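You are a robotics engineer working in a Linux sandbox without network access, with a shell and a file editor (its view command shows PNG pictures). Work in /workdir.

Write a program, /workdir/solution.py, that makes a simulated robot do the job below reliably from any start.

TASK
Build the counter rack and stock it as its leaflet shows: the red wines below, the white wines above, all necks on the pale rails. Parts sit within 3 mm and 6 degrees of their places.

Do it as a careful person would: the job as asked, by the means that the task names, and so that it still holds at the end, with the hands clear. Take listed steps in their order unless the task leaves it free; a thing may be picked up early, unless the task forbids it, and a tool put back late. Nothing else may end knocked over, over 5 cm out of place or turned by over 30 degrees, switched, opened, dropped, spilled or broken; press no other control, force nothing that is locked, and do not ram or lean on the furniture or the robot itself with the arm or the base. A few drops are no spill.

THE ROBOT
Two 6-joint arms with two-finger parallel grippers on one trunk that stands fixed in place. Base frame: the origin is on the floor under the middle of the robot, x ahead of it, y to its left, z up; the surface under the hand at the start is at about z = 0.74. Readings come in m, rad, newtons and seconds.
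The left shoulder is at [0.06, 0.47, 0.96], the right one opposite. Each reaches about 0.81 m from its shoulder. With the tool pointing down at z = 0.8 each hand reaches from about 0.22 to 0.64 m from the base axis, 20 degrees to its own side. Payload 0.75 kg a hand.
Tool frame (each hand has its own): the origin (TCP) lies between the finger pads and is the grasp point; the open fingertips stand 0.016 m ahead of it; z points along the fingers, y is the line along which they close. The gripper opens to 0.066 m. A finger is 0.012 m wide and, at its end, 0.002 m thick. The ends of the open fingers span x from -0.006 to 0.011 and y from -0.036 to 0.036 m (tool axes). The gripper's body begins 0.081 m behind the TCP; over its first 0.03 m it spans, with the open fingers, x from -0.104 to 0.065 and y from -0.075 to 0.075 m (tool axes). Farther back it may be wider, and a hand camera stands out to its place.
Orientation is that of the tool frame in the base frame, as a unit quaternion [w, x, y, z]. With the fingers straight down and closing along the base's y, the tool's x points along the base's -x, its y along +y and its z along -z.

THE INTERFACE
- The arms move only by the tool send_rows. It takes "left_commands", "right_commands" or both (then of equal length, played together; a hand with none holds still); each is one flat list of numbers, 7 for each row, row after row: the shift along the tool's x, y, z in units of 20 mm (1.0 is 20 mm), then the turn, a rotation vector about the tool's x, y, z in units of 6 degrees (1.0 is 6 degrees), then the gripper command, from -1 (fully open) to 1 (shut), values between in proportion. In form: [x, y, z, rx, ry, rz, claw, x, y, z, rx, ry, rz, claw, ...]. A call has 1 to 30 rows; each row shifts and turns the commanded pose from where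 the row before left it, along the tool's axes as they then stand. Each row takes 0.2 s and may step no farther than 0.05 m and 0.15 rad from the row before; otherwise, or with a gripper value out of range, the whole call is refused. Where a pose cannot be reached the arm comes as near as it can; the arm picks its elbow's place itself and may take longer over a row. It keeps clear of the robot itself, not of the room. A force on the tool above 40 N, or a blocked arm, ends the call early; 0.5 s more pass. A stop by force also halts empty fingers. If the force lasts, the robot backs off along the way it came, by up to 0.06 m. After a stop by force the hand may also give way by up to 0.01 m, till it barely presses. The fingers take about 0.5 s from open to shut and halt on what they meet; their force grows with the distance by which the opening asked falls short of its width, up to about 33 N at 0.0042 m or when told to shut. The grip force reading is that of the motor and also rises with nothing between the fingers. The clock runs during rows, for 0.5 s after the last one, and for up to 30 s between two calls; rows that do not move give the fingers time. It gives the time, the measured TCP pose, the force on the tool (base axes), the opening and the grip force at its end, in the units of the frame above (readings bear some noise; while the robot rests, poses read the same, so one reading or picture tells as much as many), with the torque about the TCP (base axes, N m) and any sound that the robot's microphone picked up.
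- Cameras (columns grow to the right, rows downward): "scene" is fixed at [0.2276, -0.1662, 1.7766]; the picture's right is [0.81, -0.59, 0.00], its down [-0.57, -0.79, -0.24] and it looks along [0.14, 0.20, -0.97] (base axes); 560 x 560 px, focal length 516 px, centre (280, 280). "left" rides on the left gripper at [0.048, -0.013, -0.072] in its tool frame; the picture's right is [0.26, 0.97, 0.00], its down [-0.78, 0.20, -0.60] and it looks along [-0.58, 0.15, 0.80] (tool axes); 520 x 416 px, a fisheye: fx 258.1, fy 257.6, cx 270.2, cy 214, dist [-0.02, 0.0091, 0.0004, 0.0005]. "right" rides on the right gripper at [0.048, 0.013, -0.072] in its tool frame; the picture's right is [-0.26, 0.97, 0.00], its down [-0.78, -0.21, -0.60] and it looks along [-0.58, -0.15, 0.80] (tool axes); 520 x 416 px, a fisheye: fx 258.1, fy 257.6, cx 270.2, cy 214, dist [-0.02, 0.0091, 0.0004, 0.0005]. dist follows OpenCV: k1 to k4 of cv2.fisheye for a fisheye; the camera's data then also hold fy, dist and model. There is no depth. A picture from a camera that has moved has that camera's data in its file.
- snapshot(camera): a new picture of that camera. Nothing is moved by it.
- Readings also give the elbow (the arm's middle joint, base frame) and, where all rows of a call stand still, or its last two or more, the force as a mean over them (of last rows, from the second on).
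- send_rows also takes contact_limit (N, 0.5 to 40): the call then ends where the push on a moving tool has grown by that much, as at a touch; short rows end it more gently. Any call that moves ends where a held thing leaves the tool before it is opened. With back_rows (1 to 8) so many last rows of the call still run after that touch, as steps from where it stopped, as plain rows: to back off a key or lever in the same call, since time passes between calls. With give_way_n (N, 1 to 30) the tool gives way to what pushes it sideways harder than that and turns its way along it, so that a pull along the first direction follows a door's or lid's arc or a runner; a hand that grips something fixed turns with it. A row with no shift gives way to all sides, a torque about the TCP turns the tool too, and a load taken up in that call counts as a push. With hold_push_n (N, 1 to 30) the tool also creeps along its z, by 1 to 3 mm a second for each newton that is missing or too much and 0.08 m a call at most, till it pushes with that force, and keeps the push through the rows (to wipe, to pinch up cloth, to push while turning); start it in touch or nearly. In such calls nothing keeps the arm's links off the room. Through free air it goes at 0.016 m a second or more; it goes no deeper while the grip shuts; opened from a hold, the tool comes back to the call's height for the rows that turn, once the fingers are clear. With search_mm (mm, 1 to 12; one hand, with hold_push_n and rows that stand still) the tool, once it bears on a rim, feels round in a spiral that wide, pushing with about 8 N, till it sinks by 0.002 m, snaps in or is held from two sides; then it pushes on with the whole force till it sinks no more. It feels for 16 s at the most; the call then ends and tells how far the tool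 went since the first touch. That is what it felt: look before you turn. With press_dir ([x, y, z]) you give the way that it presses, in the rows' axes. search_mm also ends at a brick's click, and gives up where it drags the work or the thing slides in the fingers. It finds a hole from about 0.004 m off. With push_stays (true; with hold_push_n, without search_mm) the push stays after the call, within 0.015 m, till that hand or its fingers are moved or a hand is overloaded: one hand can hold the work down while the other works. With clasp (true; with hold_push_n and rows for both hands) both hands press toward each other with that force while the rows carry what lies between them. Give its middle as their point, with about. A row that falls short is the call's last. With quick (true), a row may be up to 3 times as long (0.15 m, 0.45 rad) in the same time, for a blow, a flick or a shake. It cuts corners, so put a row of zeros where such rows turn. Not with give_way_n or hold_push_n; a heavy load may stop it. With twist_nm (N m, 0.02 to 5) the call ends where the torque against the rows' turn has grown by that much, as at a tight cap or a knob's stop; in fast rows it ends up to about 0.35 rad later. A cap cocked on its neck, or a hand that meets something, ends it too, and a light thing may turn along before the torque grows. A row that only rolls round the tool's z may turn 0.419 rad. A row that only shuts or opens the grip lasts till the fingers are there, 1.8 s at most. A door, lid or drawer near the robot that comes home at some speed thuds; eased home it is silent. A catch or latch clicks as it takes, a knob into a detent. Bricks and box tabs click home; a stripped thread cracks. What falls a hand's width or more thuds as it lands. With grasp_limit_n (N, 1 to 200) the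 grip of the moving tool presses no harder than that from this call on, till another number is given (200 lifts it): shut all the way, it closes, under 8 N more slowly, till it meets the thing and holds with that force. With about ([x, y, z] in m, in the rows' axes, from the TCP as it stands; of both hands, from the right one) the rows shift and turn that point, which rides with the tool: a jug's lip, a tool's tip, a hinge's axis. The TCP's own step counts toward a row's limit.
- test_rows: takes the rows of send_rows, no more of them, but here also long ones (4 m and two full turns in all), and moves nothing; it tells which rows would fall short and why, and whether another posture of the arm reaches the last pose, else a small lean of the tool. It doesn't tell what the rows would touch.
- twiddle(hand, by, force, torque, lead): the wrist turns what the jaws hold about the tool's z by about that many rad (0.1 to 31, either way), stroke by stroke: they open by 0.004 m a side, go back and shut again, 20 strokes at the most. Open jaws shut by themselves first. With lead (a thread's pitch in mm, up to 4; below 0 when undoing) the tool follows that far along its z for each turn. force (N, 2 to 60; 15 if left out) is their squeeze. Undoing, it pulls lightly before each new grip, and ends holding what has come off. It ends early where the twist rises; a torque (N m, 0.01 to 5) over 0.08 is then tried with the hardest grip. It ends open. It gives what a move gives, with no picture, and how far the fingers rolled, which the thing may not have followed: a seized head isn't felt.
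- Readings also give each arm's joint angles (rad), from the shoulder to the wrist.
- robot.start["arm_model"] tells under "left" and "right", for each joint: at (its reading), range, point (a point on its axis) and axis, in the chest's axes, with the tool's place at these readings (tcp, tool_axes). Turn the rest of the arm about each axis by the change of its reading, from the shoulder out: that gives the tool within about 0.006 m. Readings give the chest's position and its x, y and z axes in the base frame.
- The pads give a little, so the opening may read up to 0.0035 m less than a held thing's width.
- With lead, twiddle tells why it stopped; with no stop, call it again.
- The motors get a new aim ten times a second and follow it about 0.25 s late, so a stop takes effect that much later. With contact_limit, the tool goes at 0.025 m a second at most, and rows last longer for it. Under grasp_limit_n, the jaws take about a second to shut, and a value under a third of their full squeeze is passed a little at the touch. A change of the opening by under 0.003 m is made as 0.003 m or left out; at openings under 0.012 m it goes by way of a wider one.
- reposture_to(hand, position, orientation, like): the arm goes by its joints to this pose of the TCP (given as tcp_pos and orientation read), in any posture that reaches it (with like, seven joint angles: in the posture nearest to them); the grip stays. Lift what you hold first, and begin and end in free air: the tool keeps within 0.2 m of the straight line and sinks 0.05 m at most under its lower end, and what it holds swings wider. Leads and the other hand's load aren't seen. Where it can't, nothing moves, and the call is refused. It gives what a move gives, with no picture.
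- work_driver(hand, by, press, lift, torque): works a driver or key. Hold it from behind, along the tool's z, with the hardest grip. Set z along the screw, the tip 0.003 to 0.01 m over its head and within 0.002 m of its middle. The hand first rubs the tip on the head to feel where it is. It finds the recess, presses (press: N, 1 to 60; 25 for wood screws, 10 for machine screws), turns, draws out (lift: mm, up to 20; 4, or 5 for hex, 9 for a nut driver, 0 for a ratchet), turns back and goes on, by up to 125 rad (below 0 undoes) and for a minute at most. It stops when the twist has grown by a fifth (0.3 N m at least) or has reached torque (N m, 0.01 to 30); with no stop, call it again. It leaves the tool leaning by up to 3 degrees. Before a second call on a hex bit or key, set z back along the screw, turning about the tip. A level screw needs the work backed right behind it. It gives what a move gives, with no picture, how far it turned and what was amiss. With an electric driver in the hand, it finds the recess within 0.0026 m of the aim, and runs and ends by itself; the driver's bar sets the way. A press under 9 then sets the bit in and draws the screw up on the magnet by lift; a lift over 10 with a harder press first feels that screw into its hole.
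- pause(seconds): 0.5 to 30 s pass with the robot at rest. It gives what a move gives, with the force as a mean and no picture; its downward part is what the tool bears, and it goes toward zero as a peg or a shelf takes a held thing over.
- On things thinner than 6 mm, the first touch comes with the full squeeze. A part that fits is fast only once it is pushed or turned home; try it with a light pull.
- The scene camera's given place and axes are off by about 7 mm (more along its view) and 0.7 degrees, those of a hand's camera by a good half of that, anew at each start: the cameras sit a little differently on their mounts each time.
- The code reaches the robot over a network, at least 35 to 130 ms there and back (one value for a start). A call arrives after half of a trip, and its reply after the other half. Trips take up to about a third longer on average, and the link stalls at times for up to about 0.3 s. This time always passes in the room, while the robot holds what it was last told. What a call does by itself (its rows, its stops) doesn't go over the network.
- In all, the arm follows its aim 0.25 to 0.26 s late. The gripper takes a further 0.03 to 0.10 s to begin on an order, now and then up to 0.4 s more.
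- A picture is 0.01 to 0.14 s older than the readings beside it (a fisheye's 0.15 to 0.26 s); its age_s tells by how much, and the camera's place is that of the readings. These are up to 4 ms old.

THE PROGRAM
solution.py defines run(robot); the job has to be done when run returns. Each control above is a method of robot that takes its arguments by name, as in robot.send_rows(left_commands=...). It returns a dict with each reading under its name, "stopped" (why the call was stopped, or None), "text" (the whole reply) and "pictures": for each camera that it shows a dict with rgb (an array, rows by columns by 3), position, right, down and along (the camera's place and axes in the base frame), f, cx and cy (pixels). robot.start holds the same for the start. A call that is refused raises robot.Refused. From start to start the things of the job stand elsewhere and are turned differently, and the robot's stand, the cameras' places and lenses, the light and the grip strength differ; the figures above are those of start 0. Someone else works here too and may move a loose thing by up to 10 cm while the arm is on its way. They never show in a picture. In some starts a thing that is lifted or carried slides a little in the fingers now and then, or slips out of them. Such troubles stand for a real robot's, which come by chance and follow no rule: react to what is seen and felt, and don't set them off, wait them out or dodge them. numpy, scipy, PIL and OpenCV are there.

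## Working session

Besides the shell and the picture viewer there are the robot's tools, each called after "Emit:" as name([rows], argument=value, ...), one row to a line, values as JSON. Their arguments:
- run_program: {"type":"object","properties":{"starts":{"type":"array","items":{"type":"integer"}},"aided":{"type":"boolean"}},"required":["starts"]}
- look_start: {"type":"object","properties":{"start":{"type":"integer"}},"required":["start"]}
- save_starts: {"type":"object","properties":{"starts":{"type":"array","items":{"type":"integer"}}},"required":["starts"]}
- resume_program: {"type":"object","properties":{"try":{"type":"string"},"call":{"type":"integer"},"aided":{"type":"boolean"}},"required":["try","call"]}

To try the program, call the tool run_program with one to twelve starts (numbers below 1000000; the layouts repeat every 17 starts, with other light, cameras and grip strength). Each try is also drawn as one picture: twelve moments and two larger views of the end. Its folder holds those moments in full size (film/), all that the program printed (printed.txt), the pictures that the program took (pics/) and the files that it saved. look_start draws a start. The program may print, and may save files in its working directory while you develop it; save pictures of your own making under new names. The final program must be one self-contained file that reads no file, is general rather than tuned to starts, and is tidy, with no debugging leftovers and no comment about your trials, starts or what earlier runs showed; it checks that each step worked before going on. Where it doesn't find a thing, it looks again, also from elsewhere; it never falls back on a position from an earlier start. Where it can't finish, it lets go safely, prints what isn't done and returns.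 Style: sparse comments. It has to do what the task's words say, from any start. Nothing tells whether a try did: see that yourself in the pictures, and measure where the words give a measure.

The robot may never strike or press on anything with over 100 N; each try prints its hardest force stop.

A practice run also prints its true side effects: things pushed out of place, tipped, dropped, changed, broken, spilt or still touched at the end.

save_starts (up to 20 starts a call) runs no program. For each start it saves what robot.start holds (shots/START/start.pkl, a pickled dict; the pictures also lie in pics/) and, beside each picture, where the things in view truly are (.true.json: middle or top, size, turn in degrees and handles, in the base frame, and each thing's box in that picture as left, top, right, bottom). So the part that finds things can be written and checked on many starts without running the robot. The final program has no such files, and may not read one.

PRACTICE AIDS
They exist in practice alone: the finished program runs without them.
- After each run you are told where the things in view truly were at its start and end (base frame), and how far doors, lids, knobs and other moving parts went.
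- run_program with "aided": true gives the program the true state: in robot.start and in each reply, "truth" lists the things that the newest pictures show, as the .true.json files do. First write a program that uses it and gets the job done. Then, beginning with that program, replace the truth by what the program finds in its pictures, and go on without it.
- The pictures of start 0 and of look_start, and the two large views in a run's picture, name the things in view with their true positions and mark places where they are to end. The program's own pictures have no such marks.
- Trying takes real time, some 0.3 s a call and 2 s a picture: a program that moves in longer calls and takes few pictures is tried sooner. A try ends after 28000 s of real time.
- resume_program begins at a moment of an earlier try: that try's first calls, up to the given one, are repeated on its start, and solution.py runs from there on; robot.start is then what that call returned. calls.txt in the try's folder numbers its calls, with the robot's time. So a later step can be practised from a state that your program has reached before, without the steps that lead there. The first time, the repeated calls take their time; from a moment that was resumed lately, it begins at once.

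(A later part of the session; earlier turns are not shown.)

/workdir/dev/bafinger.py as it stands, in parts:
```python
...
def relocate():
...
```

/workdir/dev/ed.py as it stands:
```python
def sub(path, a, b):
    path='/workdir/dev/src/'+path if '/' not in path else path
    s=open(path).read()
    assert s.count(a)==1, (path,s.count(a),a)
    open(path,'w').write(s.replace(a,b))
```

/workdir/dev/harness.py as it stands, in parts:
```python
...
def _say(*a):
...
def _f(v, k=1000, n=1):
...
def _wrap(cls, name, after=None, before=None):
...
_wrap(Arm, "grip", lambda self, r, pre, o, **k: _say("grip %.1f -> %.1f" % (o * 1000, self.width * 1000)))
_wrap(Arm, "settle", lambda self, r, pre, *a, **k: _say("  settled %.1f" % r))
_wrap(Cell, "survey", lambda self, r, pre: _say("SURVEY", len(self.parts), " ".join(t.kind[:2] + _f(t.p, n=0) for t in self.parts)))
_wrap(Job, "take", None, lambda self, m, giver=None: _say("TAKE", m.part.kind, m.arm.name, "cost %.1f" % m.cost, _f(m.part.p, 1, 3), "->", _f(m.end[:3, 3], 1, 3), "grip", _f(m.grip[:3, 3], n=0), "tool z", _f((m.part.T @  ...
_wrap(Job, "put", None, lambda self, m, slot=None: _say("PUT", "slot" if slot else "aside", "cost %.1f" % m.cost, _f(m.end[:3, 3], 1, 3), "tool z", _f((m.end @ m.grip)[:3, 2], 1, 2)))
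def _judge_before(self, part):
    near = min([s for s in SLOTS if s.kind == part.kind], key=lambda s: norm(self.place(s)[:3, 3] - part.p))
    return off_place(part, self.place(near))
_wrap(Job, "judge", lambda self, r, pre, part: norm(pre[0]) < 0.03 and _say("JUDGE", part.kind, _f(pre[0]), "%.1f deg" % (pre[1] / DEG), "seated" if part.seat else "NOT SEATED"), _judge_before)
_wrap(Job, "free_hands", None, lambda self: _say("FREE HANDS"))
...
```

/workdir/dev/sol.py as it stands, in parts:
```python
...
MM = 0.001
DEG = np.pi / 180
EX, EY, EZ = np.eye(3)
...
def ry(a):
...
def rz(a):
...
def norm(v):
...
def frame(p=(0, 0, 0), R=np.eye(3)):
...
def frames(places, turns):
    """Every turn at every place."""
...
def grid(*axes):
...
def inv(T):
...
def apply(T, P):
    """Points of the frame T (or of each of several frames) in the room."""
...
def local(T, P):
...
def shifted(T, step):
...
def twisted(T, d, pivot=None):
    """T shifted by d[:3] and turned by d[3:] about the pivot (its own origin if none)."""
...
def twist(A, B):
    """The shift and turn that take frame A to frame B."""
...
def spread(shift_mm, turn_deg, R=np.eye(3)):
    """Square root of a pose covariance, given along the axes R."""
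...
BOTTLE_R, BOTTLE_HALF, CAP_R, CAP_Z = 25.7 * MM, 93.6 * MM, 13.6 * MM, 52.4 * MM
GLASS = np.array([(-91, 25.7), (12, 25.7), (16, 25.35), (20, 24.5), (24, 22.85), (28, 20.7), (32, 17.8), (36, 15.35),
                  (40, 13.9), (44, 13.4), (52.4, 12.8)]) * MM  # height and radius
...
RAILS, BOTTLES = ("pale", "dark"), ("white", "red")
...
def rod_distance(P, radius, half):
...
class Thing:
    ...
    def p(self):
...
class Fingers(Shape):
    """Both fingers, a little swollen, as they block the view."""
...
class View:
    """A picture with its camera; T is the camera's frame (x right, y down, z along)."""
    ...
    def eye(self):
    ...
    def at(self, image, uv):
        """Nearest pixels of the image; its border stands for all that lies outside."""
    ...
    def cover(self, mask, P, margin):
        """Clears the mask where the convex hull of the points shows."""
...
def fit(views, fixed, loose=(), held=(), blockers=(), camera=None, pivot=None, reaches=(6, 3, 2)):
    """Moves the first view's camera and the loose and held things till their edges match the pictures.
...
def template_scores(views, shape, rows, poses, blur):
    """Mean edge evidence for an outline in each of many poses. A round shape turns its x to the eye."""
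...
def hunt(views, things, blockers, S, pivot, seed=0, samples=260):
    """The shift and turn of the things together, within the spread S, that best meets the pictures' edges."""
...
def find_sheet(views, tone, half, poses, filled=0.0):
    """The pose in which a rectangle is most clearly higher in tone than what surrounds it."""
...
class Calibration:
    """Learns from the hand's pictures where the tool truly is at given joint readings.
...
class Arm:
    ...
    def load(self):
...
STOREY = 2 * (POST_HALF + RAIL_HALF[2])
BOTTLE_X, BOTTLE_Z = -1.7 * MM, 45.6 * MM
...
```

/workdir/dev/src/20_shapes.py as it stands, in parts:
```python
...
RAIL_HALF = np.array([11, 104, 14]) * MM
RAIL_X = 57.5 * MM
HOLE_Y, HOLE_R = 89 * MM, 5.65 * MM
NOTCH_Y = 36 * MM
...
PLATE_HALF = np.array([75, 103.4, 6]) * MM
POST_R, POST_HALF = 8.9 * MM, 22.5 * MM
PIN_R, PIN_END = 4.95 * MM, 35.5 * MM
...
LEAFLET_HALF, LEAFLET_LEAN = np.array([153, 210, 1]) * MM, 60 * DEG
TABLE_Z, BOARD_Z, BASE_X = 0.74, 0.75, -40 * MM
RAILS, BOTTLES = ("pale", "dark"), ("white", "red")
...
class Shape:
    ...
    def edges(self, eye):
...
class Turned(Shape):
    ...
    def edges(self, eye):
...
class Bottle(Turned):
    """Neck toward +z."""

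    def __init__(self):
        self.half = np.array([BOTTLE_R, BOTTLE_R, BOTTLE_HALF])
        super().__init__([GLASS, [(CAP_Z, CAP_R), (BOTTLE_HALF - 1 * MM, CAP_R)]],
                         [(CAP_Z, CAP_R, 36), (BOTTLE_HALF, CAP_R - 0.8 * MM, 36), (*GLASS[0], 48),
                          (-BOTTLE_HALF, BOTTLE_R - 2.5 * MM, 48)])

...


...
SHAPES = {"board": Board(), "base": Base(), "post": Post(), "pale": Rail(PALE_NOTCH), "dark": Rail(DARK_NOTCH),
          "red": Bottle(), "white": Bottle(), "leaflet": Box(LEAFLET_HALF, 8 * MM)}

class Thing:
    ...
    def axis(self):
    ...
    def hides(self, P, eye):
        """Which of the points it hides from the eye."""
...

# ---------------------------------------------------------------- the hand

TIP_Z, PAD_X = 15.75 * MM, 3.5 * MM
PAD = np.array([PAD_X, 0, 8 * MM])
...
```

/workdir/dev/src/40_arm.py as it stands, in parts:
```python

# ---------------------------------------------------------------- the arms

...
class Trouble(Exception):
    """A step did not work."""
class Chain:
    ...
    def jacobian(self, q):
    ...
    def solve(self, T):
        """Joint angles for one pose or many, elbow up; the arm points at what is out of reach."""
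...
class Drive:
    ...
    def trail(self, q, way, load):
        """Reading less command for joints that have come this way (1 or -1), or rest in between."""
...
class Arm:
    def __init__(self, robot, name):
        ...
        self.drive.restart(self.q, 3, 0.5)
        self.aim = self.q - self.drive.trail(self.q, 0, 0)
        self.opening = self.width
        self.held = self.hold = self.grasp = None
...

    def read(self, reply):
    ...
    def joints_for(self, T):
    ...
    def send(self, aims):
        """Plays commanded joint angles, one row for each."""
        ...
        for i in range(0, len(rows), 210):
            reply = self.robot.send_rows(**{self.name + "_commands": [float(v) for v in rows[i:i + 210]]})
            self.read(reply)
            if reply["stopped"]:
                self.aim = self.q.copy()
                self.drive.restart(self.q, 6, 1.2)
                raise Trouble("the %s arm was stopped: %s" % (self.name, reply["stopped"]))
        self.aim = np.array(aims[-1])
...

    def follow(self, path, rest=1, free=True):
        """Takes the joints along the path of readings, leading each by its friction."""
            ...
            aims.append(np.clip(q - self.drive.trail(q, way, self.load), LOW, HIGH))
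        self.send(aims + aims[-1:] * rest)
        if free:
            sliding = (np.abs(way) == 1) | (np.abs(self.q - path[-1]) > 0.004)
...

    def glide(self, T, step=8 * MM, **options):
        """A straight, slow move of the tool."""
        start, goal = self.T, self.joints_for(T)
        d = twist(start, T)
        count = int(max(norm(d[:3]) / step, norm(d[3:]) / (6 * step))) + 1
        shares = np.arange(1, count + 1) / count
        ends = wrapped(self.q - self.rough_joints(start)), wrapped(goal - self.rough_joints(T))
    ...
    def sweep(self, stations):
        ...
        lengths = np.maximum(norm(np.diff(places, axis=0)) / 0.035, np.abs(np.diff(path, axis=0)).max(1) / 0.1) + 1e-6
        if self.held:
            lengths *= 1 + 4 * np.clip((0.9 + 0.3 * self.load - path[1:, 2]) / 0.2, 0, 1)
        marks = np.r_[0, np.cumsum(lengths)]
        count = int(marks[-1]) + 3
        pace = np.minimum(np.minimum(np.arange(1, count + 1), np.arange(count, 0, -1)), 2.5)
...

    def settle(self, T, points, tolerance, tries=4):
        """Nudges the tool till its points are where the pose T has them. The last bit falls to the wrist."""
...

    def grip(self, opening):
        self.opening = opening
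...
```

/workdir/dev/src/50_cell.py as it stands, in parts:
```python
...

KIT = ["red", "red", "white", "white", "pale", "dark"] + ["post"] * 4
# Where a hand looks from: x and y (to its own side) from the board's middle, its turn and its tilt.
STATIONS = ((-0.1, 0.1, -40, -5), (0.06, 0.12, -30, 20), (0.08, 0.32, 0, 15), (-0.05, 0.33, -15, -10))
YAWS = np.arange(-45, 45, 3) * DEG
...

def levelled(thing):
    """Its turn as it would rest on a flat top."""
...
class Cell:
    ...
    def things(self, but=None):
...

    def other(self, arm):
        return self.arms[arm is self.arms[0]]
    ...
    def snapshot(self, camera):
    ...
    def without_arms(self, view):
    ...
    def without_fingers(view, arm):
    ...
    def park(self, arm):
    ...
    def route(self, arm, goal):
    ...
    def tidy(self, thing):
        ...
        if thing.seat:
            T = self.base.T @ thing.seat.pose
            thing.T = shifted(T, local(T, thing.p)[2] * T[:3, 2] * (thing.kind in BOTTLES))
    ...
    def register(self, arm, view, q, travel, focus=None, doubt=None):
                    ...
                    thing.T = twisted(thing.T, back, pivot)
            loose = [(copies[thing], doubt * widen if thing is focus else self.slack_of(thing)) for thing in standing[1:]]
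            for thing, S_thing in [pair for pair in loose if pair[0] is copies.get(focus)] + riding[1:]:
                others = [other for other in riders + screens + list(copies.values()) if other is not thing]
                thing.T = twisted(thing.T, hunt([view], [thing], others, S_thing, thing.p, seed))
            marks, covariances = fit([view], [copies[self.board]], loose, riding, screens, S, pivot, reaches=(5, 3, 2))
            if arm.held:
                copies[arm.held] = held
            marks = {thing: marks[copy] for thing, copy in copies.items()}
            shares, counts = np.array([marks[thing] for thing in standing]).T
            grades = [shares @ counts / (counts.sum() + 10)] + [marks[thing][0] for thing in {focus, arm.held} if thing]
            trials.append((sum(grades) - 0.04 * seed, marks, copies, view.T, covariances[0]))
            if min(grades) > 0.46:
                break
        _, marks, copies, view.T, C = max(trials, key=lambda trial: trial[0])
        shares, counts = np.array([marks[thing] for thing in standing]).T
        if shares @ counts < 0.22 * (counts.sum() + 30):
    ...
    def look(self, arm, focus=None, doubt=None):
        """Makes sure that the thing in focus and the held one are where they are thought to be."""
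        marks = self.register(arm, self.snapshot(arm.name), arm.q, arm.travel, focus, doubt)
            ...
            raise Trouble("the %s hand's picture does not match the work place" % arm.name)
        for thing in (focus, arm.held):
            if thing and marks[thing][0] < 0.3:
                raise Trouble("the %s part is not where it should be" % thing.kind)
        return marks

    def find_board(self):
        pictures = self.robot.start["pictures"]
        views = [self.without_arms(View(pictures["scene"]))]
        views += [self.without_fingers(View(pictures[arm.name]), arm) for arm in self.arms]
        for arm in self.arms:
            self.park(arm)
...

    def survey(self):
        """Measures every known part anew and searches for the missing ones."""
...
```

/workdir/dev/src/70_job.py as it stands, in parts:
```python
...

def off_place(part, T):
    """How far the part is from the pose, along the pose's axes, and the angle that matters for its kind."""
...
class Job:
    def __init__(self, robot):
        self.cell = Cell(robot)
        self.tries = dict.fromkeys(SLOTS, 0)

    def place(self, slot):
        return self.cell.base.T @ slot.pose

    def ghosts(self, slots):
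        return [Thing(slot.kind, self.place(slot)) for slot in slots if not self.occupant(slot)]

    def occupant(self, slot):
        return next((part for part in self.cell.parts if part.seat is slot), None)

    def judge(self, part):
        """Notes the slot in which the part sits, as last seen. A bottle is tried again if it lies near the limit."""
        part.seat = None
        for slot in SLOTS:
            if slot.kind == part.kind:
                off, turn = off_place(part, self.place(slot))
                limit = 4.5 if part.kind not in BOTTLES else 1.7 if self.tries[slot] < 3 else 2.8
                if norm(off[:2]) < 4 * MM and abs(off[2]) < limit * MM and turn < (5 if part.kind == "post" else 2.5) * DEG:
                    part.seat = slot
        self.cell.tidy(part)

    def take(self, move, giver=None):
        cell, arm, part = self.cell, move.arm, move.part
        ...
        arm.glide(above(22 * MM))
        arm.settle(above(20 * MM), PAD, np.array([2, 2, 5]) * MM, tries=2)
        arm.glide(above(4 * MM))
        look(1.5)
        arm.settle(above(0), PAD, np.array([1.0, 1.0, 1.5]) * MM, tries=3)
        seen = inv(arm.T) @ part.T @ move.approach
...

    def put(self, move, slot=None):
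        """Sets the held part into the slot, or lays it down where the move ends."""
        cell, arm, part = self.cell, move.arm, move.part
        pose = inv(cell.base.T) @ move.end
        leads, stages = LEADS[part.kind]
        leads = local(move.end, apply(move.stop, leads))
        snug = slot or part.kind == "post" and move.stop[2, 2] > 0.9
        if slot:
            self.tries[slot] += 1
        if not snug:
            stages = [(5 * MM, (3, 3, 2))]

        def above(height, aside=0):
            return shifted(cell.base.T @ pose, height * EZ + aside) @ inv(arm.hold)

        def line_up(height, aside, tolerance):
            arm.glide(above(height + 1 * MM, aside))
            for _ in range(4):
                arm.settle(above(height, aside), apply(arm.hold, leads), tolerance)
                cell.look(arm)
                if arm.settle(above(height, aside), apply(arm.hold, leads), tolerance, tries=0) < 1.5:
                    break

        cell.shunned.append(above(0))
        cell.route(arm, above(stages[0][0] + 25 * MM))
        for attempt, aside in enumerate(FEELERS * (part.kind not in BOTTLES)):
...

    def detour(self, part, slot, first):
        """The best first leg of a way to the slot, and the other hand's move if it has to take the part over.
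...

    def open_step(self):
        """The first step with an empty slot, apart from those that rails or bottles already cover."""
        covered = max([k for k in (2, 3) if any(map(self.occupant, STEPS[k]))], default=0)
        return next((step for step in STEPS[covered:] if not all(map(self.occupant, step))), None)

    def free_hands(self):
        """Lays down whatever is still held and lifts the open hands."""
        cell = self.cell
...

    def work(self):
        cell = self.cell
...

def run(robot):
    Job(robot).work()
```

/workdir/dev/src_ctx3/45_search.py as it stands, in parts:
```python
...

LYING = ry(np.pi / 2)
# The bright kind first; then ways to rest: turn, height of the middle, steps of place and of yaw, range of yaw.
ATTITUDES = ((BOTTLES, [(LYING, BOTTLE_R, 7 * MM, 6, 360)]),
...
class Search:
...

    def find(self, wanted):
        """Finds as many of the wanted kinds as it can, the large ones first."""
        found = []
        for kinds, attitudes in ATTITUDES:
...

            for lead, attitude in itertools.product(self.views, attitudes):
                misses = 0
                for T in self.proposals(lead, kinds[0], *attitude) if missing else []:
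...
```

```bash
cd /workdir/dev && cat > t43.py <<'E'
from util import *
import collections
class B2(Turned):
    def __init__(self,d):
        self.half = np.array([BOTTLE_R, BOTTLE_R, BOTTLE_HALF]);G=GLASS+(0,d);self.G=G
        super().__init__([G, [(CAP_Z, CAP_R), (BOTTLE_HALF - 1 * MM, CAP_R)]],[(CAP_Z, CAP_R, 36), (BOTTLE_HALF, CAP_R - 0.8 * MM, 36), (*G[0], 48),(-BOTTLE_HALF, BOTTLE_R - 2.5 * MM, 48)])
    def distance(self,P): return rod_distance(P, np.interp(P[..., 2], *self.G.T), BOTTLE_HALF)
ds=(-0.3,0,0.3,0.6,0.9);S={d:B2(d*MM) for d in ds}
R=collections.defaultdict(list)
for run in sorted(sum((glob.glob(f'/workdir/runs/{p}*/log.pkl') for p in sys.argv[1:]),[])):
    L=pickle.load(open(run,'rb'))
    for i,e in enumerate(L):
        if e['marks'] and e['focus'] is not None and not e['held'] and e['things'][e['focus']][0] in BOTTLES:
            k,T=e['things'][e['focus']];v=View(e['pic']);v.T=e['T']
            lev=int(T[2,3]>0.785)+int(T[2,3]>0.83);z0=(0.75+BOTTLE_R,0.75+BOTTLE_Z,0.75+BOTTLE_Z+STOREY)[lev]
            others=[Thing(a,b) for j,(a,b) in enumerate(e['things']) if j!=e['focus']]+[Thing('f',e['tool'],Fingers(e['width']))]
            row=[]
            for d in ds:
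                t=Thing(k,T,S[d]);m,_=fit([v],[],[(t,spread(2,1))],blockers=others,reaches=(4,3,2));row+= [(t.p[2]-z0)*1000,m[t][0]]
            R[k,lev,v.eye[2]-T[2,3]>0.11].append(row)
for k,r in sorted(R.items()):
    r=np.array(r);print(k,len(r),'z',r[:,::2].mean(0).round(1),'sd',r[:,2].std().round(1),'share',r[:,1::2].mean(0).round(3))
E
python t43.py 012 015_start39 015_start40 015_start42; grep -o '"name": "sealed white[^}]*' ../shots/0/pics/000_scene.true.json | head -1
```

```text
('red', 0, np.False_) 20 z [ 1.   0.2 -0.7 -1.6 -2.4] sd 0.8 share [0.597 0.609 0.613 0.608 0.597]
('red', 0, np.True_) 20 z [ 0.3 -0.6 -1.4 -2.3 -3.2] sd 0.9 share [0.699 0.698 0.68  0.652 0.616]
('red', 1, np.False_) 4 z [ 1.5  0.6 -0.2 -1.  -1.8] sd 0.1 share [0.553 0.558 0.572 0.578 0.585]
('red', 1, np.True_) 41 z [ 1.4  0.2 -0.8 -1.9 -2.9] sd 0.6 share [0.666 0.681 0.688 0.674 0.645]
('white', 0, np.False_) 14 z [ 2.3  1.3  0.4 -0.6 -1.6] sd 0.5 share [0.635 0.646 0.676 0.696 0.691]
('white', 0, np.True_) 23 z [ 2.6  1.3  0.  -1.4 -2.9] sd 0.6 share [0.634 0.67  0.696 0.703 0.691]
('white', 2, np.False_) 2 z [ 2.7  1.8  0.8 -0.1 -1. ] sd 0.0 share [0.591 0.582 0.603 0.625 0.635]
('white', 2, np.True_) 34 z [ 3.2  1.8  0.5 -0.8 -2.2] sd 0.3 share [0.675 0.702 0.723 0.73  0.723]
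"name": "sealed white quarter bottle", "centre": [0.365, -0.245, 0.775], "size": [0.051, 0.051, 0.188], "yaw": 90.0, "tilt": 90, "foot_top_z": [0.75, 0.801], "box": [348, 359, 406, 415]
```

```bash
cd /workdir/dev && grep -n -B9 -A8 "^ 179.2 STOPPED" ../runs/015_start37/trace.txt | cut -c1-150; cat > t44.py <<'E'
from util import *
M=[m for r in glob.glob('/workdir/runs/01[25]*/moves.pkl') for m in pickle.load(open(r,'rb')) if m['free'] and '35' not in r and '41' not in r]
for load in (0,1):
  for lo in np.arange(0.5,1.5,0.1):
    F=np.array([norm(np.array(m['force'])) for m in M if m['load']==load and lo<=m['q'][2]<lo+0.1])
    if len(F): print(load,'%.1f'%lo,len(F),np.percentile(F,[50,90,100]).round())
L=pickle.load(open('/workdir/runs/015_start37/log.pkl','rb'));print([ (i,e['q'].round(2)) for i,e in enumerate(L) if e['held'] and e['arm']=='left'][:14:3])
E
python t44.py
```

```text
96- 173.6    follow 1 miss [0.9 1.6 -0.9] [2 0 2 3 1 2] F [2 -3 -7] w 51.0
97- 174.6    follow 1 miss [0.1 0.8 -0.4] [1 0 0 -0 3 -0] F [-7 8 -6] w 51.0
98- 174.6   settled 1.2
99- 174.6 look 25 c86 l 0.2s d[0.1 0.6 0.7][-0.1 -0.1 0.1] board 0.61 base 0.62/309 held 0.52/184 slid[0.2 -0.0 -0.0][0.3 0.3 0.0] err[0.8 1.4 1.3] ti
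100- 174.6   settled 1.5
101- 176.2    follow 2 miss [3.8 1.2 3.5] [7 -0 -10 -8 9 1] F [-17 20 3] w 51.0
102- 176.2 look 26 c88 l 0.2s d[-0.8 -0.4 0.1][-0.0 -0.1 -0.1] board 0.62 base 0.60/315 held 0.52/186 slid[-0.4 0.0 0.2][0.1 0.3 -0.0] err[1.8 1.6 2.0
103- 177.8    follow 2 miss [-1.6 0.7 -3.4] [0 4 0 -5 6 8] F [10 -14 -14] w 51.0
104- 177.8 look 27 c90 l 0.2s d[0.1 0.1 -0.5][0.0 0.1 0.0] board 0.62 base 0.61/320 held 0.52/186 slid[0.4 0.2 0.2][-0.0 -0.5 0.2] err[1.6 1.5 1.8] ti
105: 179.2 STOPPED stopped in row 2 (left hand): the force on the tool passed its limit at 40 N (the readings are from after the stop); the commanded 
106- 179.2 TROUBLE the left arm was stopped: stopped in row 2 (left hand): the force on the tool passed its limit at 40 N (the readings are from after
107- 179.2 FREE HANDS
108- 180.5 grip 0.0 -> 51.0
109- 181.7 STOPPED stopped in row 4 (left hand): the force on the tool passed its limit at 40 N (the readings are from after the stop); the commanded 
110- 181.7 TROUBLE the left arm was stopped: stopped in row 4 (left hand): the force on the tool passed its limit at 40 N (the readings are from after
111- 183.0 grip 0.0 -> 51.0
112- 184.3 STOPPED stopped in row 4 (left hand): the force on the tool passed its limit at 40 N (the readings are from after the stop); the commanded 
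113- 184.3 TROUBLE the left arm was stopped: stopped in row 4 (left hand): the force on the tool passed its limit at 40 N (the readings are from after
0 0.6 21 [ 9. 23. 26.]
0 0.7 27 [14. 22. 27.]
0 0.8 145 [13. 23. 28.]
0 0.9 147 [ 8. 21. 27.]
0 1.0 155 [ 8. 19. 25.]
0 1.1 114 [ 6. 16. 22.]
0 1.2 133 [ 8. 16. 22.]
0 1.3 70 [ 7. 16. 19.]
0 1.4 54 [ 7. 16. 18.]
1 0.5 7 [16. 28. 28.]
1 0.6 8 [ 9. 26. 29.]
1 0.7 30 [12. 24. 26.]
1 0.8 38 [11. 21. 30.]
1 0.9 39 [14. 23. 33.]
1 1.0 98 [ 9. 21. 34.]
1 1.1 52 [ 4. 16. 26.]
1 1.2 40 [ 5. 13. 17.]
1 1.3 2 [3. 3. 3.]
1 1.4 6 [ 3.  9. 11.]
[(18, array([-0.37,  0.42,  1.96, -0.93,  0.39, -2.77])), (21, array([-0.88,  0.98,  0.92, -0.1 ,  0.64,  2.26])), (24, array([-0.87,  0.99,  0.94, -0.14,  0.62,  2.29])), (27, array([-0.87,  0.99,  0.92, -0.17,  0.63,  2.31])), (49, array([-0.85,  0.95,  0.99, -0.24,  0.55, -0.76]))]
```

```bash
cd /workdir/dev && cp -r src src_ctx5 && python - <<'E'
from ed import sub
# ---- shapes
sub('20_shapes.py','''    """Neck toward +z."""

    def __init__(self):
        self.half = np.array([BOTTLE_R, BOTTLE_R, BOTTLE_HALF])
        super().__init__([GLASS, [(CAP_Z, CAP_R), (BOTTLE_HALF - 1 * MM, CAP_R)]],
                         [(CAP_Z, CAP_R, 36), (BOTTLE_HALF, CAP_R - 0.8 * MM, 36), (*GLASS[0], 48),
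''','''    """Neck toward +z. Bright glass looks wider by its halo."""

    def __init__(self, halo=0.0):
        self.half = np.array([BOTTLE_R, BOTTLE_R, BOTTLE_HALF])
        glass = GLASS + (0, halo)
        super().__init__([glass, [(CAP_Z, CAP_R), (BOTTLE_HALF - 1 * MM, CAP_R)]],
                         [(CAP_Z, CAP_R, 36), (BOTTLE_HALF, CAP_R - 0.8 * MM, 36), (*glass[0], 48),
''')
sub('20_shapes.py','"white": Bottle(),','"white": Bottle(0.4 * MM),')
sub('20_shapes.py','''# ---------------------------------------------------------------- the hand
''','''# ---------------------------------------------------------------- the rack

PIN = PIN_END - POST_HALF
RAIL_TOP = 2 * (PLATE_HALF[2] + RAIL_HALF[2])
STOREY = 2 * (POST_HALF + RAIL_HALF[2])
BOTTLE_X, BOTTLE_Z = -1.7 * MM, 45.6 * MM
LYING = ry(np.pi / 2)
NECK_TO_PALE = rz(np.pi) @ LYING


class Slot:
    """A place in the rack, in the frame of its base."""

    def __init__(self, kind, p, R=np.eye(3)):
        self.kind, self.pose = kind, frame(p, R)


# The leaflet's steps.
STEPS = ([Slot("red", (BOTTLE_X, y, BOTTLE_Z), NECK_TO_PALE) for y in (-NOTCH_Y, NOTCH_Y)],
         [Slot("post", (x, y, RAIL_TOP + POST_HALF)) for x in (-RAIL_X, RAIL_X) for y in (-HOLE_Y, HOLE_Y)],
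         [Slot(kind, (x, 0, RAIL_TOP + STOREY - RAIL_HALF[2])) for kind, x in zip(RAILS, (-RAIL_X, RAIL_X))],
         [Slot("white", (BOTTLE_X, y, BOTTLE_Z + STOREY), NECK_TO_PALE) for y in (-NOTCH_Y, NOTCH_Y)])
SLOTS = [slot for step in STEPS for slot in step]


# ---------------------------------------------------------------- the hand
''')
sub('45_search.py','LYING = ry(np.pi / 2)\n','')
# ---- arm
sub('40_arm.py','''        self.aim = self.q - self.drive.trail(self.q, 0, 0)
''','''        self.aim, self.way = self.q - self.drive.trail(self.q, 0, 0), np.zeros(6)
''')
sub('40_arm.py','''self.name, reply["stopped"]))''','''self.name, reply["stopped"].split(": ")[-1].split(";")[0]))''')
sub('40_arm.py','''        self.send(aims + aims[-1:] * rest)
''','''        self.way = way
        self.send(aims + aims[-1:] * rest)
''')
sub('40_arm.py','''    def glide(self, T, step=8 * MM, **options):
        """A straight, slow move of the tool."""
        start, goal = self.T, self.joints_for(T)
        d = twist(start, T)
        count = int(max(norm(d[:3]) / step, norm(d[3:]) / (6 * step))) + 1
''','''    def slowness(self, elbow):
        return 1 + 4 * bool(self.held) * np.clip((0.9 + 0.3 * self.load - elbow) / 0.2, 0, 1)

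    def glide(self, T, step=8 * MM, **options):
        """A straight, slow move of the tool."""
        start, goal = self.T, self.joints_for(T)
        d = twist(start, T)
        step = min(step, 8 * MM / self.slowness(self.q[2]))
        count = int(max(norm(d[:3]) / step, norm(d[3:]) / (6 * step))) + 1
''')
sub('40_arm.py','''        if self.held:
            lengths *= 1 + 4 * np.clip((0.9 + 0.3 * self.load - path[1:, 2]) / 0.2, 0, 1)
        marks = np.r_[0, np.cumsum(lengths)]
''','''        marks = np.r_[0, np.cumsum(lengths * self.slowness(path[1:, 2]))]
''')
s=open('src/40_arm.py').read()
a=s.index('    def settle(');b=s.index('    def grip(')
s=s[:a]+'''    def nudge(self, T, points, tolerance, free=True):
        """A short move that takes the tool's points to where the pose T has them.

        A joint stays still where it would add more scatter than it mends; turning back scatters most.
        """
        now = self.T
        J = self.chain.jacobian(self.q + self.calibration.offsets)
        A = np.vstack([(J[:3] + np.cross(J[3:].T, P - now[:3, 3]).T) / tolerance[:, None]
                       for P in apply(now, points)] + [J[3:] / (1.3 * DEG)])
        b = np.r_[((apply(T, points) - apply(now, points)) / tolerance).ravel(), twist(now, T)[3:] / (1.3 * DEG)]
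        options = []
        for used in itertools.product((0, 1), repeat=6):
            B = A * used
            dq = np.linalg.solve(B.T @ B + 100 * np.eye(6), B.T @ b)
            scatter = B * (0.0019 - 0.0007 * np.sign(dq) * self.way)
            options.append((((B @ dq - b) ** 2).sum() + (scatter ** 2).sum(), dq))
        self.follow([self.q + min(options, key=lambda option: option[0])[1]], free=free)

    def settle(self, T, tolerance, tries):
        """Nudges the pads to where the pose has them."""
        for _ in range(tries):
            if norm((apply(T, PAD) - apply(self.T, PAD)) / tolerance) > 1:
                self.nudge(T, [PAD], tolerance)

'''+s[b:]
open('src/40_arm.py','w').write(s)

# ---- cell
sub('50_cell.py','KIT = ["red", "red", "white", "white", "pale", "dark"] + ["post"] * 4\n','')
sub('50_cell.py','''    def other(self, arm):''','''    def place(self, slot):
        return self.base.T @ slot.pose

    def occupant(self, slot):
        return next((part for part in self.parts if part.seat is slot), None)

    def rack(self):
        return [self.base] + [part for part in self.parts if part.seat]

    def other(self, arm):''')
sub('50_cell.py','T = self.base.T @ thing.seat.pose','T = self.place(thing.seat)')
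sub('50_cell.py','''            loose = [(copies[thing], doubt * widen if thing is focus else self.slack_of(thing)) for thing in standing[1:]]
            for thing, S_thing in [pair for pair in loose if pair[0] is copies.get(focus)] + riding[1:]:
                others = [other for other in riders + screens + list(copies.values()) if other is not thing]
                thing.T = twisted(thing.T, hunt([view], [thing], others, S_thing, thing.p, seed))
''','''            loose = [(copies[thing], doubt * widen if thing is focus else self.slack_of(thing)) for thing in standing[1:]]
            groups = [([thing], S_thing) for thing, S_thing in loose + riding[1:] if thing is copies.get(focus) or thing in riders]
            if seed and not trials[0][-1]:
                groups.insert(0, ([copies[thing] for thing in self.rack()], widen * spread((1.5, 1.5, 0), (0, 0, 0.7))))
            for group, S_group in groups:
                others = [thing for thing in riders + screens + list(copies.values()) if thing not in group]
                d, middle = hunt([view], group, others, S_group, group[0].p, seed), group[0].p
                for thing in group:
                    thing.T = twisted(thing.T, d, middle)
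''')
sub('50_cell.py','''            trials.append((sum(grades) - 0.04 * seed, marks, copies, view.T, covariances[0]))
            if min(grades) > 0.46:
                break
        _, marks, copies, view.T, C = max(trials, key=lambda trial: trial[0])
''','''            base_fits = shown(marks[self.base], 0.42)
            trials.append((sum(grades) + 0.3 * base_fits - 0.04 * seed, marks, copies, view.T, covariances[0], base_fits))
            if min(grades) > 0.46 and base_fits:
                break
        _, marks, copies, view.T, C, _ = max(trials, key=lambda trial: trial[0])
''')
sub('50_cell.py','''def levelled(thing):''','''def shown(mark, least):
    """Whether enough of a thing's edges were matched, if enough were in sight to tell."""
    share, count = mark
    return share > least or count < 60


def levelled(thing):''')
sub('50_cell.py','''        """Makes sure that the thing in focus and the held one are where they are thought to be."""''','''        """Makes sure that the rack, the thing in focus and the held one are where they are thought to be."""''')
sub('50_cell.py','''        for thing in (focus, arm.held):
            if thing and marks[thing][0] < 0.3:
                raise Trouble("the %s part is not where it should be" % thing.kind)
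        return marks
''','''        if not shown(marks[self.base], 0.27) or not all(shown(marks[thing], 0.12) for thing in self.rack()):
            raise Trouble("the rack is not as it was")
        for part in (focus, arm.held):
            if part and marks[part][0] < (0.3 if part.kind in BOTTLES else 0.38):
                if part not in [arm.held for arm in self.arms]:
                    self.parts.remove(part)
                raise Trouble("the %s part is not where it should be" % part.kind)
''')
sub('50_cell.py','''        pictures = self.robot.start["pictures"]
        views = [self.without_arms(View(pictures["scene"]))]
        views += [self.without_fingers(View(pictures[arm.name]), arm) for arm in self.arms]
''','''        views = [self.without_arms(self.snapshot("scene"))]
        views += [self.without_fingers(self.snapshot(arm.name), arm) for arm in self.arms]
''')
s=open('src/50_cell.py').read()
a=s.index('    def survey(self):')
s=s[:a]+'''    def find_leaflet(self, views):
        places = grid(np.arange(0.55, 0.95, 0.01), np.arange(-0.35, 0.355, 0.015), [TABLE_Z + LEAFLET_HALF[0] * np.sin(LEAFLET_LEAN)])
        poses = frames(places, [rz(a) @ ry(-LEAFLET_LEAN) for a in YAWS[5:-4]])
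        self.leaflet = Thing("leaflet", find_sheet(views, paper_tone, LEAFLET_HALF, poses))
        S = spread((8, 8, 2), (0.1, 0.5, 2))
        self.leaflet.T = twisted(self.leaflet.T, hunt(views, [self.leaflet], [], S, self.leaflet.p))
        fit(views, [], [(self.leaflet, S)])

    def survey(self):
        """Measures the base and every known part anew, and searches for what is missing."""
        for arm in self.arms:
            self.park(arm)
        if not self.board:
            self.find_board()
        views = [view for arm in self.arms for view in self.tour(arm)]
        self.surveys += 1
        if len(views) < 3:
            self.board, self.parts = None, []
            raise Trouble("the work board with the rack's base is not in sight")
        views = self.overview() + views
        if not self.leaflet:
            self.find_leaflet(views)
        if fit(views, self.things())[0][self.base][0] < 0.4:
            Search(views, self.board, [self.leaflet]).relocate(self.base)
            for thing in self.rack():
                self.tidy(thing)
        marks, _ = fit(views, self.things()[:3], [(part, rest_spread(part, self.board, 1.5)) for part in self.parts])
        self.parts = [part for part in self.parts if marks[part][0] > (0.22 if part.seat else 0.35) or part.seat and marks[part][1] < 40]
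        missing = [slot.kind for slot in SLOTS]
        for part in self.parts:
            missing.remove(part.kind)
        empty = [Thing(slot.kind, self.place(slot)) for slot in SLOTS if not self.occupant(slot)]
        self.parts += Search(views, self.board, self.things()[1:]).find(missing, empty)
'''
open('src/50_cell.py','w').write(s)

# ---- search
sub('45_search.py','''    def find(self, wanted):
        """Finds as many of the wanted kinds as it can, the large ones first."""
''','''    def relocate(self, thing):
        """Finds a standing thing anew around its last place."""
        eye = thing.p + 0.25 * EZ
        rows = thing.shape.lines[~thing.hides(thing.edges(eye)[:, :3], eye)]
        places = thing.p + grid(*[np.arange(-125, 126, 5) * MM] * 2, [0])
        poses = frames(places, [rz(a) @ thing.T[:3, :3] for a in YAWS])
        for count, keep in ((30, 5000), (150, 8)):
            some = rows[np.linspace(0, len(rows) - 1, count).astype(int)]
            poses = poses[np.argsort(-template_scores(self.views, thing.shape, some, poses, 2.0))[:keep]]
        options = []
        for thing.T in [thing.T, *poses]:
            options.append((self.refine(thing, 3), thing.T))
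        thing.T = max(options, key=lambda option: option[0])[1]

    def in_rack(self, ghost):
        """How well the pictures show a part in or near an empty place of the rack."""
        S = spread((6, 1, 1), 1) if ghost.kind in BOTTLES else spread(1, 1)
        ghost.T = twisted(ghost.T, hunt(self.views, [ghost], self.known, S, ghost.p))
        share, count = fit(self.views, [], [(ghost, S)], blockers=self.known, reaches=(3, 2))[0][ghost]
        return share * min(count / 80, 1)

    def find(self, wanted, ghosts):
        """Finds as many of the wanted kinds as it can, the large ones first. Ghosts mark the rack's empty places."""
''')
sub('45_search.py','''            for lead, attitude in itertools.product(self.views, attitudes):
''','''            for ghost in ghosts:
                if ghost.kind in missing:
                    take(self.in_rack(ghost), ghost, 0.45)
            for lead, attitude in itertools.product(self.views, attitudes):
''')

# ---- job
s=open('src/70_job.py').read()
a=s.index('# ------');b=s.index('def off_place')
s=s[:a]+'''# ---------------------------------------------------------------- setting down

# The points of a part that have to meet their marks.
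LEADS = {"post": [(0, 0, -PIN_END)]}
LEADS.update(dict.fromkeys(RAILS, [(0, y, -RAIL_HALF[2]) for y in (-HOLE_Y, HOLE_Y)]))
LEADS.update(dict.fromkeys(BOTTLES, [(0, 0, z) for z in (-RAIL_X, RAIL_X)]))
STEP = 4.5 * MM
CATCH = 1.7 * MM  # how far off a pin still finds its hole


class Descent:
    """Lowers the held part in short steps, with a look after each. Heights count from where it is to rest."""

    def __init__(self, cell, move, pinned):
        self.cell, self.arm, self.part = cell, move.arm, move.part
        self.pose = inv(cell.base.T) @ move.end
        self.leads = local(move.end, apply(move.stop, LEADS[self.part.kind]))
        self.mouth = PIN if pinned else 1 * MM
        self.tolerance = np.array((0.55, 0.55, 1.5) if pinned else (0.8, 1.0, 1.5)) * MM
        self.aside = np.zeros(3)

    @property
    def end(self):
        return self.cell.base.T @ self.pose

    @property
    def off(self):
        return apply(self.part.T, self.leads) - apply(self.end, self.leads)

    @property
    def height(self):
        return self.off[:, 2].max()

    @property
    def miss(self):
        """The worst sideways error, in tolerances."""
        return norm(((self.off - self.aside) / self.tolerance)[:, :2]).max()

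    def tool(self, height):
        return shifted(self.end, height * EZ + self.aside) @ inv(self.arm.hold)

    def look(self, slack):
        self.cell.look(self.arm, self.part, spread((0.6 * slack, 0.2, 0.6 * slack), (0.4, slack, 0.4), self.arm.T[:3, :3]))

    def step(self, height):
        free = height > self.mouth
        self.arm.nudge(self.tool(height), apply(self.arm.hold, self.leads), self.tolerance, free)
        self.look(0.8 if free else 2)

    def line_up(self, rounds):
        """Comes down to just above the mouth. Only a steady way down is exact, so each new try begins higher up."""
        for attempt in range(rounds):
            self.arm.glide(self.tool(self.mouth + 3.3 * STEP), step=4 * MM)
            self.look(1.5)
            for _ in range(5):
                if self.height > self.mouth + 4.2 * MM:
                    self.step(max(self.height - STEP, self.mouth + 2.5 * MM))
            if self.miss < 2 + 0.4 * attempt:
                return

    def sink(self, give):
        """Goes on down till the part rests, or lags by more than give. Tells whether it has come to rest."""
        aim = self.mouth + 1 * MM
        while aim > -2.5 * MM:
            aim = max(min(self.height - STEP, aim - 2.3 * MM), -1.5 * MM if aim > -1 * MM else -3.5 * MM)
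            self.step(aim)
            if self.height < 0.8 * MM:
                return True
            if self.height - aim > give:
                break
        return self.height < 3 * MM

    def insert(self):
        """Brings pins and holes together; each miss tells where the hole is not."""
        rng = np.random.default_rng(0)
        holes = (rng.normal(0, 0.7, (1500, 1, 2)) + rng.normal(0, 0.35, (1500, len(self.leads), 2))) * MM
        odds, choices = np.ones(len(holes)), grid(*[np.arange(-5, 6) * 0.5 * MM] * 2, [0])

        def caught(at):
            return 0.02 + 0.9 / (1 + np.exp((norm(holes - at[..., :2]) - 0.9 * CATCH) / (0.35 * MM)))

        for _ in range(7):
            self.line_up(3)
            lined = self.off
            if self.sink(5.5 * MM if len(self.leads) == 1 else 3.6 * MM):
                return self.straighten()
            tried = caught((lined + self.aside) / 2)
            odds *= np.where(self.off[:, 2] < self.mouth - 2 * MM, tried, 1 - tried).prod(1)
            self.aside = choices[(caught(choices[:, None, None]).prod(-1) @ odds).argmax()]
        raise Trouble("the %s part does not go in" % self.part.kind)

    def straighten(self):
        """Takes the strain off the pins before the fingers open."""
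        self.aside = np.zeros(3)
        for _ in range(4):
            if self.miss > 3 or off_place(self.part, self.end)[1] > 1.8 * DEG:
                self.step(-1.5 * MM)

    def lay(self, exact):
        for attempt in range(4):
            self.line_up(1 + 2 * exact)
            if not self.sink(4 * MM):
                raise Trouble("the %s part does not come to rest" % self.part.kind)
            if not exact or abs(off_place(self.part, self.end)[0][2]) < (1.2 + 0.2 * attempt) * MM:
                return


# ---------------------------------------------------------------- the job

EASY, HARD = 5, 14  # costs of a move
SETBACKS = 14


'''+s[b:]
a=s.index('    def place(self, slot):');b=s.index('    def take(')
s=s[:a]+'''    def ghosts(self, slots):
        return [Thing(slot.kind, self.cell.place(slot)) for slot in slots if not self.cell.occupant(slot)]

    def judge(self, part, along=2.5 * MM):
        """Notes the slot in which the part sits, as last seen. A bottle may lie off by so much along its axis."""
        part.seat = None
        for slot in SLOTS:
            if slot.kind == part.kind and not self.cell.occupant(slot):
                off, turn = off_place(part, self.cell.place(slot))
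                if (norm(off[:2]) < 4 * MM and abs(off[2]) < (along if part.kind in BOTTLES else 4 * MM)
                        and turn < (5 if part.kind == "post" else 2.5) * DEG):
                    part.seat = slot
        self.cell.tidy(part)

'''+s[b:]
a=s.index('    def put(');b=s.index('    def detour(')
s=s[:a]+'''    def put(self, move, slot=None):
        """Sets the held part into the slot, or lays it down where the move ends."""
        cell, arm, part = self.cell, move.arm, move.part
        pinned = part.kind not in BOTTLES if slot else part.kind == "post" and abs(move.stop[2, 2]) > 0.9
        descent = Descent(cell, move, pinned)
        cell.shunned.append(descent.tool(0))
        cell.route(arm, descent.tool(descent.mouth + 32 * MM))
        descent.look(2)
        if pinned:
            descent.insert()
        else:
            descent.lay(bool(slot))
        cell.shunned.pop()
        part.T = descent.end if slot or pinned else frame(move.end[:3, 3], levelled(Thing(part.kind, move.end)))
        self.let_go(arm)
        cell.look(arm, part, spread(1.2, 1) if slot or pinned else spread(4, 3))
        if slot:
            self.tries[slot] += 1
            if part.kind in BOTTLES and norm(off_place(part, cell.place(slot))[0][:2]) < 4 * MM:
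                part.seat = slot
                cell.tidy(part)
                cell.look(arm, part, spread((1.5, 0.2, 0.1), 0.1))
            self.judge(part, (1.7 if self.tries[slot] < 3 else 2.5) * MM)

'''+s[b:]
s=s.replace('self.place(','cell.place(').replace('self.occupant','cell.occupant').replace('self.cell.cell','self.cell')
s=s.replace('''        arm.settle(above(20 * MM), PAD, np.array([2, 2, 5]) * MM, tries=2)''','''        arm.settle(above(20 * MM), np.array([2, 2, 5]) * MM, 2)''')
s=s.replace('''        arm.settle(above(0), PAD, np.array([1.0, 1.0, 1.5]) * MM, tries=3)''','''        arm.settle(above(0), np.array([1.0, 1.0, 1.5]) * MM, 3)''')
a=s.index('    def open_step(');b=s.index('    def free_hands(')
s=s[:a]+'''    def open_step(self):
        """The first step with an empty slot, apart from those that rails or bottles already cover."""
        occupant = self.cell.occupant
        covered = max([k for k in (2, 3) if any(map(occupant, STEPS[k]))], default=0)
        return next((step for step in STEPS[covered:] if not all(map(occupant, step))), None)

'''+s[b:]
a=s.index('    def work(');b=s.index('def run(')
s=s[:a]+'''    def round(self):
        """Looks everything over and does what is left. Tells whether the look found nothing to do."""
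        self.cell.survey()
        for part in self.cell.parts:
            self.judge(part)
        for count in range(2 * len(SLOTS)):
            step = self.open_step()
            if not step:
                return count == 0
            move, slot = self.choose(step)
            self.take(move)
            self.deliver(move.arm, slot)
        return False

    def work(self):
        for _ in range(SETBACKS):
            try:
                if self.round():
                    break
            except Trouble as trouble:
                print(trouble)
                self.free_hands()
        left = [slot.kind for slot in SLOTS if not self.cell.occupant(slot)]
        print("not done, still to be set: " + ", ".join(left) if left else "the rack is built and stocked")


'''+s[b:]
open('src/70_job.py','w').write(s)
sub('40_arm.py','''            reply = self.robot.send_rows(**{self.name + "_commands": [float(v) for v in rows[i:i + 210]]})
''','''            try:
                reply = self.robot.send_rows(**{self.name + "_commands": [float(v) for v in rows[i:i + 210]]})
            except self.robot.Refused as refusal:
                raise Trouble("a move of the %s arm was refused: %s" % (self.name, refusal))
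''')
E
./build.sh dev; sed -n '/^class Job/,$p' src/70_job.py | grep -n "cell\." | head -80 | cut -c1-140 | grep -v "self.cell" | head -5; cat t20.py
```

```text
28:            cell.look(arm, part, spread(doubt, 0.5 * doubt) if giver else rest_spread(part, cell.board, doubt))
31:            cell.park(cell.other(arm))
33:        cell.route(arm, above(HOVER))
39:        cell.shunned.append(above(0))
55:            cell.park(giver)
from util import *
class Rb:
    def __init__(s,st): s.start=st
def job_for(s):
    st=pickle.load(open(f'/workdir/shots/{s}/start.pkl','rb'))
    j=Job(Rb(st));c=j.cell
    tt=[Thing(*r) for r in pickle.load(open(f'/workdir/dev/lay/layout{s}.pkl','rb'))]
    M=frame([t for t in true_things(truth(s)) if t.kind=='board'][0].p)@inv(tt[0].T)
    for t in tt: t.T=M@t.T
    c.board,c.base,c.leaflet=tt[:3];c.parts=tt[3:]
    for t in c.parts:
        if t.kind in BOTTLES: t.T=frame(t.p,rz(np.pi)@LYING)
        c.tidy(t)
    return j
if __name__=='__main__':
  for s in map(int,sys.argv[1:]):
    j=job_for(s);c=j.cell;t0=time.time();out=[]
    try:
      for _ in range(16):
        step=j.open_step()
        if not step: break
        m,slot=j.choose(step);part=m.part;part.seat=None;T0=part.T
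        tag=''
        if slot and norm(m.end[:3,3]-j.place(slot)[:3,3])<1e-3: part.seat=slot;c.tidy(part);part.T=j.place(slot)
        elif m.end[2,3]<0.8: part.T=frame(m.end[:3,3],levelled(Thing(part.kind,m.end)));c.tidy(part);tag='LAY%s'%(part.p*1000).round()
        else: part.seat=slot;part.T=j.place(slot);tag='AIR'
        if part.kind in BOTTLES and abs(m.end[2,0]+1)>1e-3: tag+='ROLL%.0f'%np.degrees(np.arccos(-m.end[2,0]))
        el=min(m.arm.rough_joints(T)[2] for T in (T0@m.approach,m.end@m.grip))
        out.append(f"{part.kind[:2]}:{m.cost:.1f}{m.arm.name[0]}{tag}"+(f"(e{el:.2f})" if el<(1.15 if part.kind in BOTTLES else .85) else ""))
    except Trouble as e: out.append(str(e))
    print(s,'%.1fs'%(time.time()-t0),' '.join(out),flush=True)
```

```bash
cd /workdir/dev && python - <<'E'
from ed import sub
sub('50_cell.py','''        for arm in self.arms:
            self.park(arm)
        if not self.board:
            self.find_board()
        views = [view''','''        if not self.board:
            self.find_board()
        for arm in self.arms:
            self.park(arm)
        views = [view''')
sub('50_cell.py','''            self.board, self.parts = None, []
''','''            self.board, self.leaflet, self.parts = None, None, []
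''')
sub('50_cell.py','''        for arm in self.arms:
            self.park(arm)
        views += [self.without_arms(self.snapshot("scene"))] * 2
''','''        for arm in self.arms:
            arm.calibration = Calibration(arm.chain)
            self.park(arm)
        views += [self.without_arms(self.snapshot("scene"))] * 2
''')
sub('50_cell.py','if fit(views, self.things())[0][self.base][0] < 0.4:','if fit(views, self.things(), reaches=(2,))[0][self.base][0] < 0.4:')
sub('45_search.py','''        for thing.T in [thing.T, *poses]:
            options.append((self.refine(thing, 3), thing.T))
        thing.T = max(options, key=lambda option: option[0])[1]
''','''        for T in [thing.T, *poses]:
            copy = Thing(thing.kind, T)
            options.append((self.refine(copy, 3), copy.T))
        thing.T = max(options, key=lambda option: option[0])[1]
''')
sub('70_job.py','''        """Goes on down till the part rests, or lags by more than give. Tells whether it has come to rest."""
        aim = self.mouth + 1 * MM
        while aim > -2.5 * MM:
            aim = max(min(self.height - STEP, aim - 2.3 * MM), -1.5 * MM if aim > -1 * MM else -3.5 * MM)
            self.step(aim)
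            if self.height < 0.8 * MM:
                return True
            if self.height - aim > give:
                break
        return self.height < 3 * MM
''','''        """Goes on down till the part rests or lags by more than give, which keeps the push at a few newtons."""
        aim = self.mouth + 1 * MM
        while aim > -2.5 * MM and self.height > 0.8 * MM:
            aim = max(min(self.height - STEP, aim - 2.3 * MM), -1.5 * MM if aim > -1 * MM else -3.5 * MM)
            self.step(aim)
            if self.height - aim > give + 2.5 * MM * (self.height < self.mouth - 3 * MM):
                return
''')
sub('70_job.py','''            if self.sink(5.5 * MM if len(self.leads) == 1 else 3.6 * MM):
                return self.straighten()
''','''            self.sink(5.5 * MM if len(self.leads) == 1 else 3.6 * MM)
            if self.height < 3 * MM:
                return self.straighten()
''')
sub('70_job.py','''        self.aside = np.zeros(3)
        for _ in range(4):
            if self.miss > 3''','''        for _ in range(4):
            if self.miss > 3''')
sub('70_job.py','''            if not self.sink(4 * MM):
                raise''','''            self.sink(4 * MM)
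            if self.height > (3.5 if exact else 7) * MM:
                raise''')
H='/workdir/dev/harness.py'
sub(H,'''_wrap(Arm, "settle", lambda self, r, pre, *a, **k: _say("  settled %.1f" % r))
''','''_wrap(Arm, "settle", lambda self, r, pre, T, *a, **k: _say("  settled", _f(apply(self.T, PAD) - apply(T, PAD))))
_wrap(Descent, "look", lambda self, r, pre, *a: _say("  OFF", _f(self.off), "miss %.1f" % self.miss, "turn %.1f" % (off_place(self.part, self.end)[1] / DEG), "aside", _f(self.aside[:2])))
_wrap(Descent, "step", None, lambda self, h: _say("  STEP %.1f" % (h * 1000)))
_wrap(Descent, "line_up", None, lambda self, h: _say("  LINE UP"))
_wrap(Descent, "sink", lambda self, r, pre, g: _say("  SUNK %.1f" % (self.height * 1000)), lambda self, h: _say("  SINK"))
_wrap(Search, "relocate", lambda self, r, pre, t: _say("RELOCATED", _f(t.p - pre)), lambda self, t: t.p.copy())
_wrap(Search, "in_rack", lambda self, r, pre, t: r > 0.25 and _say("in rack", t.kind, "%.2f" % r))
''')
s=open(H).read().replace('self.place(','self.cell.place(').replace('lambda self, part):','lambda self, part, *a):').replace('def _judge_before(self, part):','def _judge_before(self, part, *a):').replace('lambda self, r, pre, part: norm','lambda self, r, pre, part, *a: norm').replace('> 2500','> 3500')
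open(H,'w').write(s)
E
sed -i 's/j\.place(/c.place(/g' t20.py; ./build.sh dev; python t20.py 1 7; cat t19.py | head -40
```

```text
1 18.6s po:0.2rLAY[ 449. -260.  786.] re:6.1lROLL4(e0.91) re:0.6r re:8.1lROLL4(e0.92) po:0.5l po:0.3l po:0.3r po:0.2r da:3.4l(e0.75) pa:5.1rAIR(e0.73) wh:0.9r(e1.12) wh:1.4r
7 19.2s po:0.4rLAY[319.  10. 786.] re:5.5r(e0.98) re:7.3lROLL4(e0.93) po:0.7r po:0.4r po:0.2r po:0.2r pa:0.4r da:6.3l(e0.80) wh:0.4r wh:1.5r
from util import *
views,(board,base,leaf),tt=survey(17)
ims=[]
for v in views[1:]:
    for b in tt:
        if b.kind in BOTTLES and norm(b.p-v.eye)<0.33 and v.at(v.usable,v.project(b.p)):
            u,w=(v.project(b.p)*2).astype(int);im=np.pad(draw(v,[],gamma=0.6),((200,200),(250,250),(0,0)));ims.append(im[w:w+400,u:u+500]);break
sheet(ims[:6],'/workdir/v/a.png',3,0.9)
```

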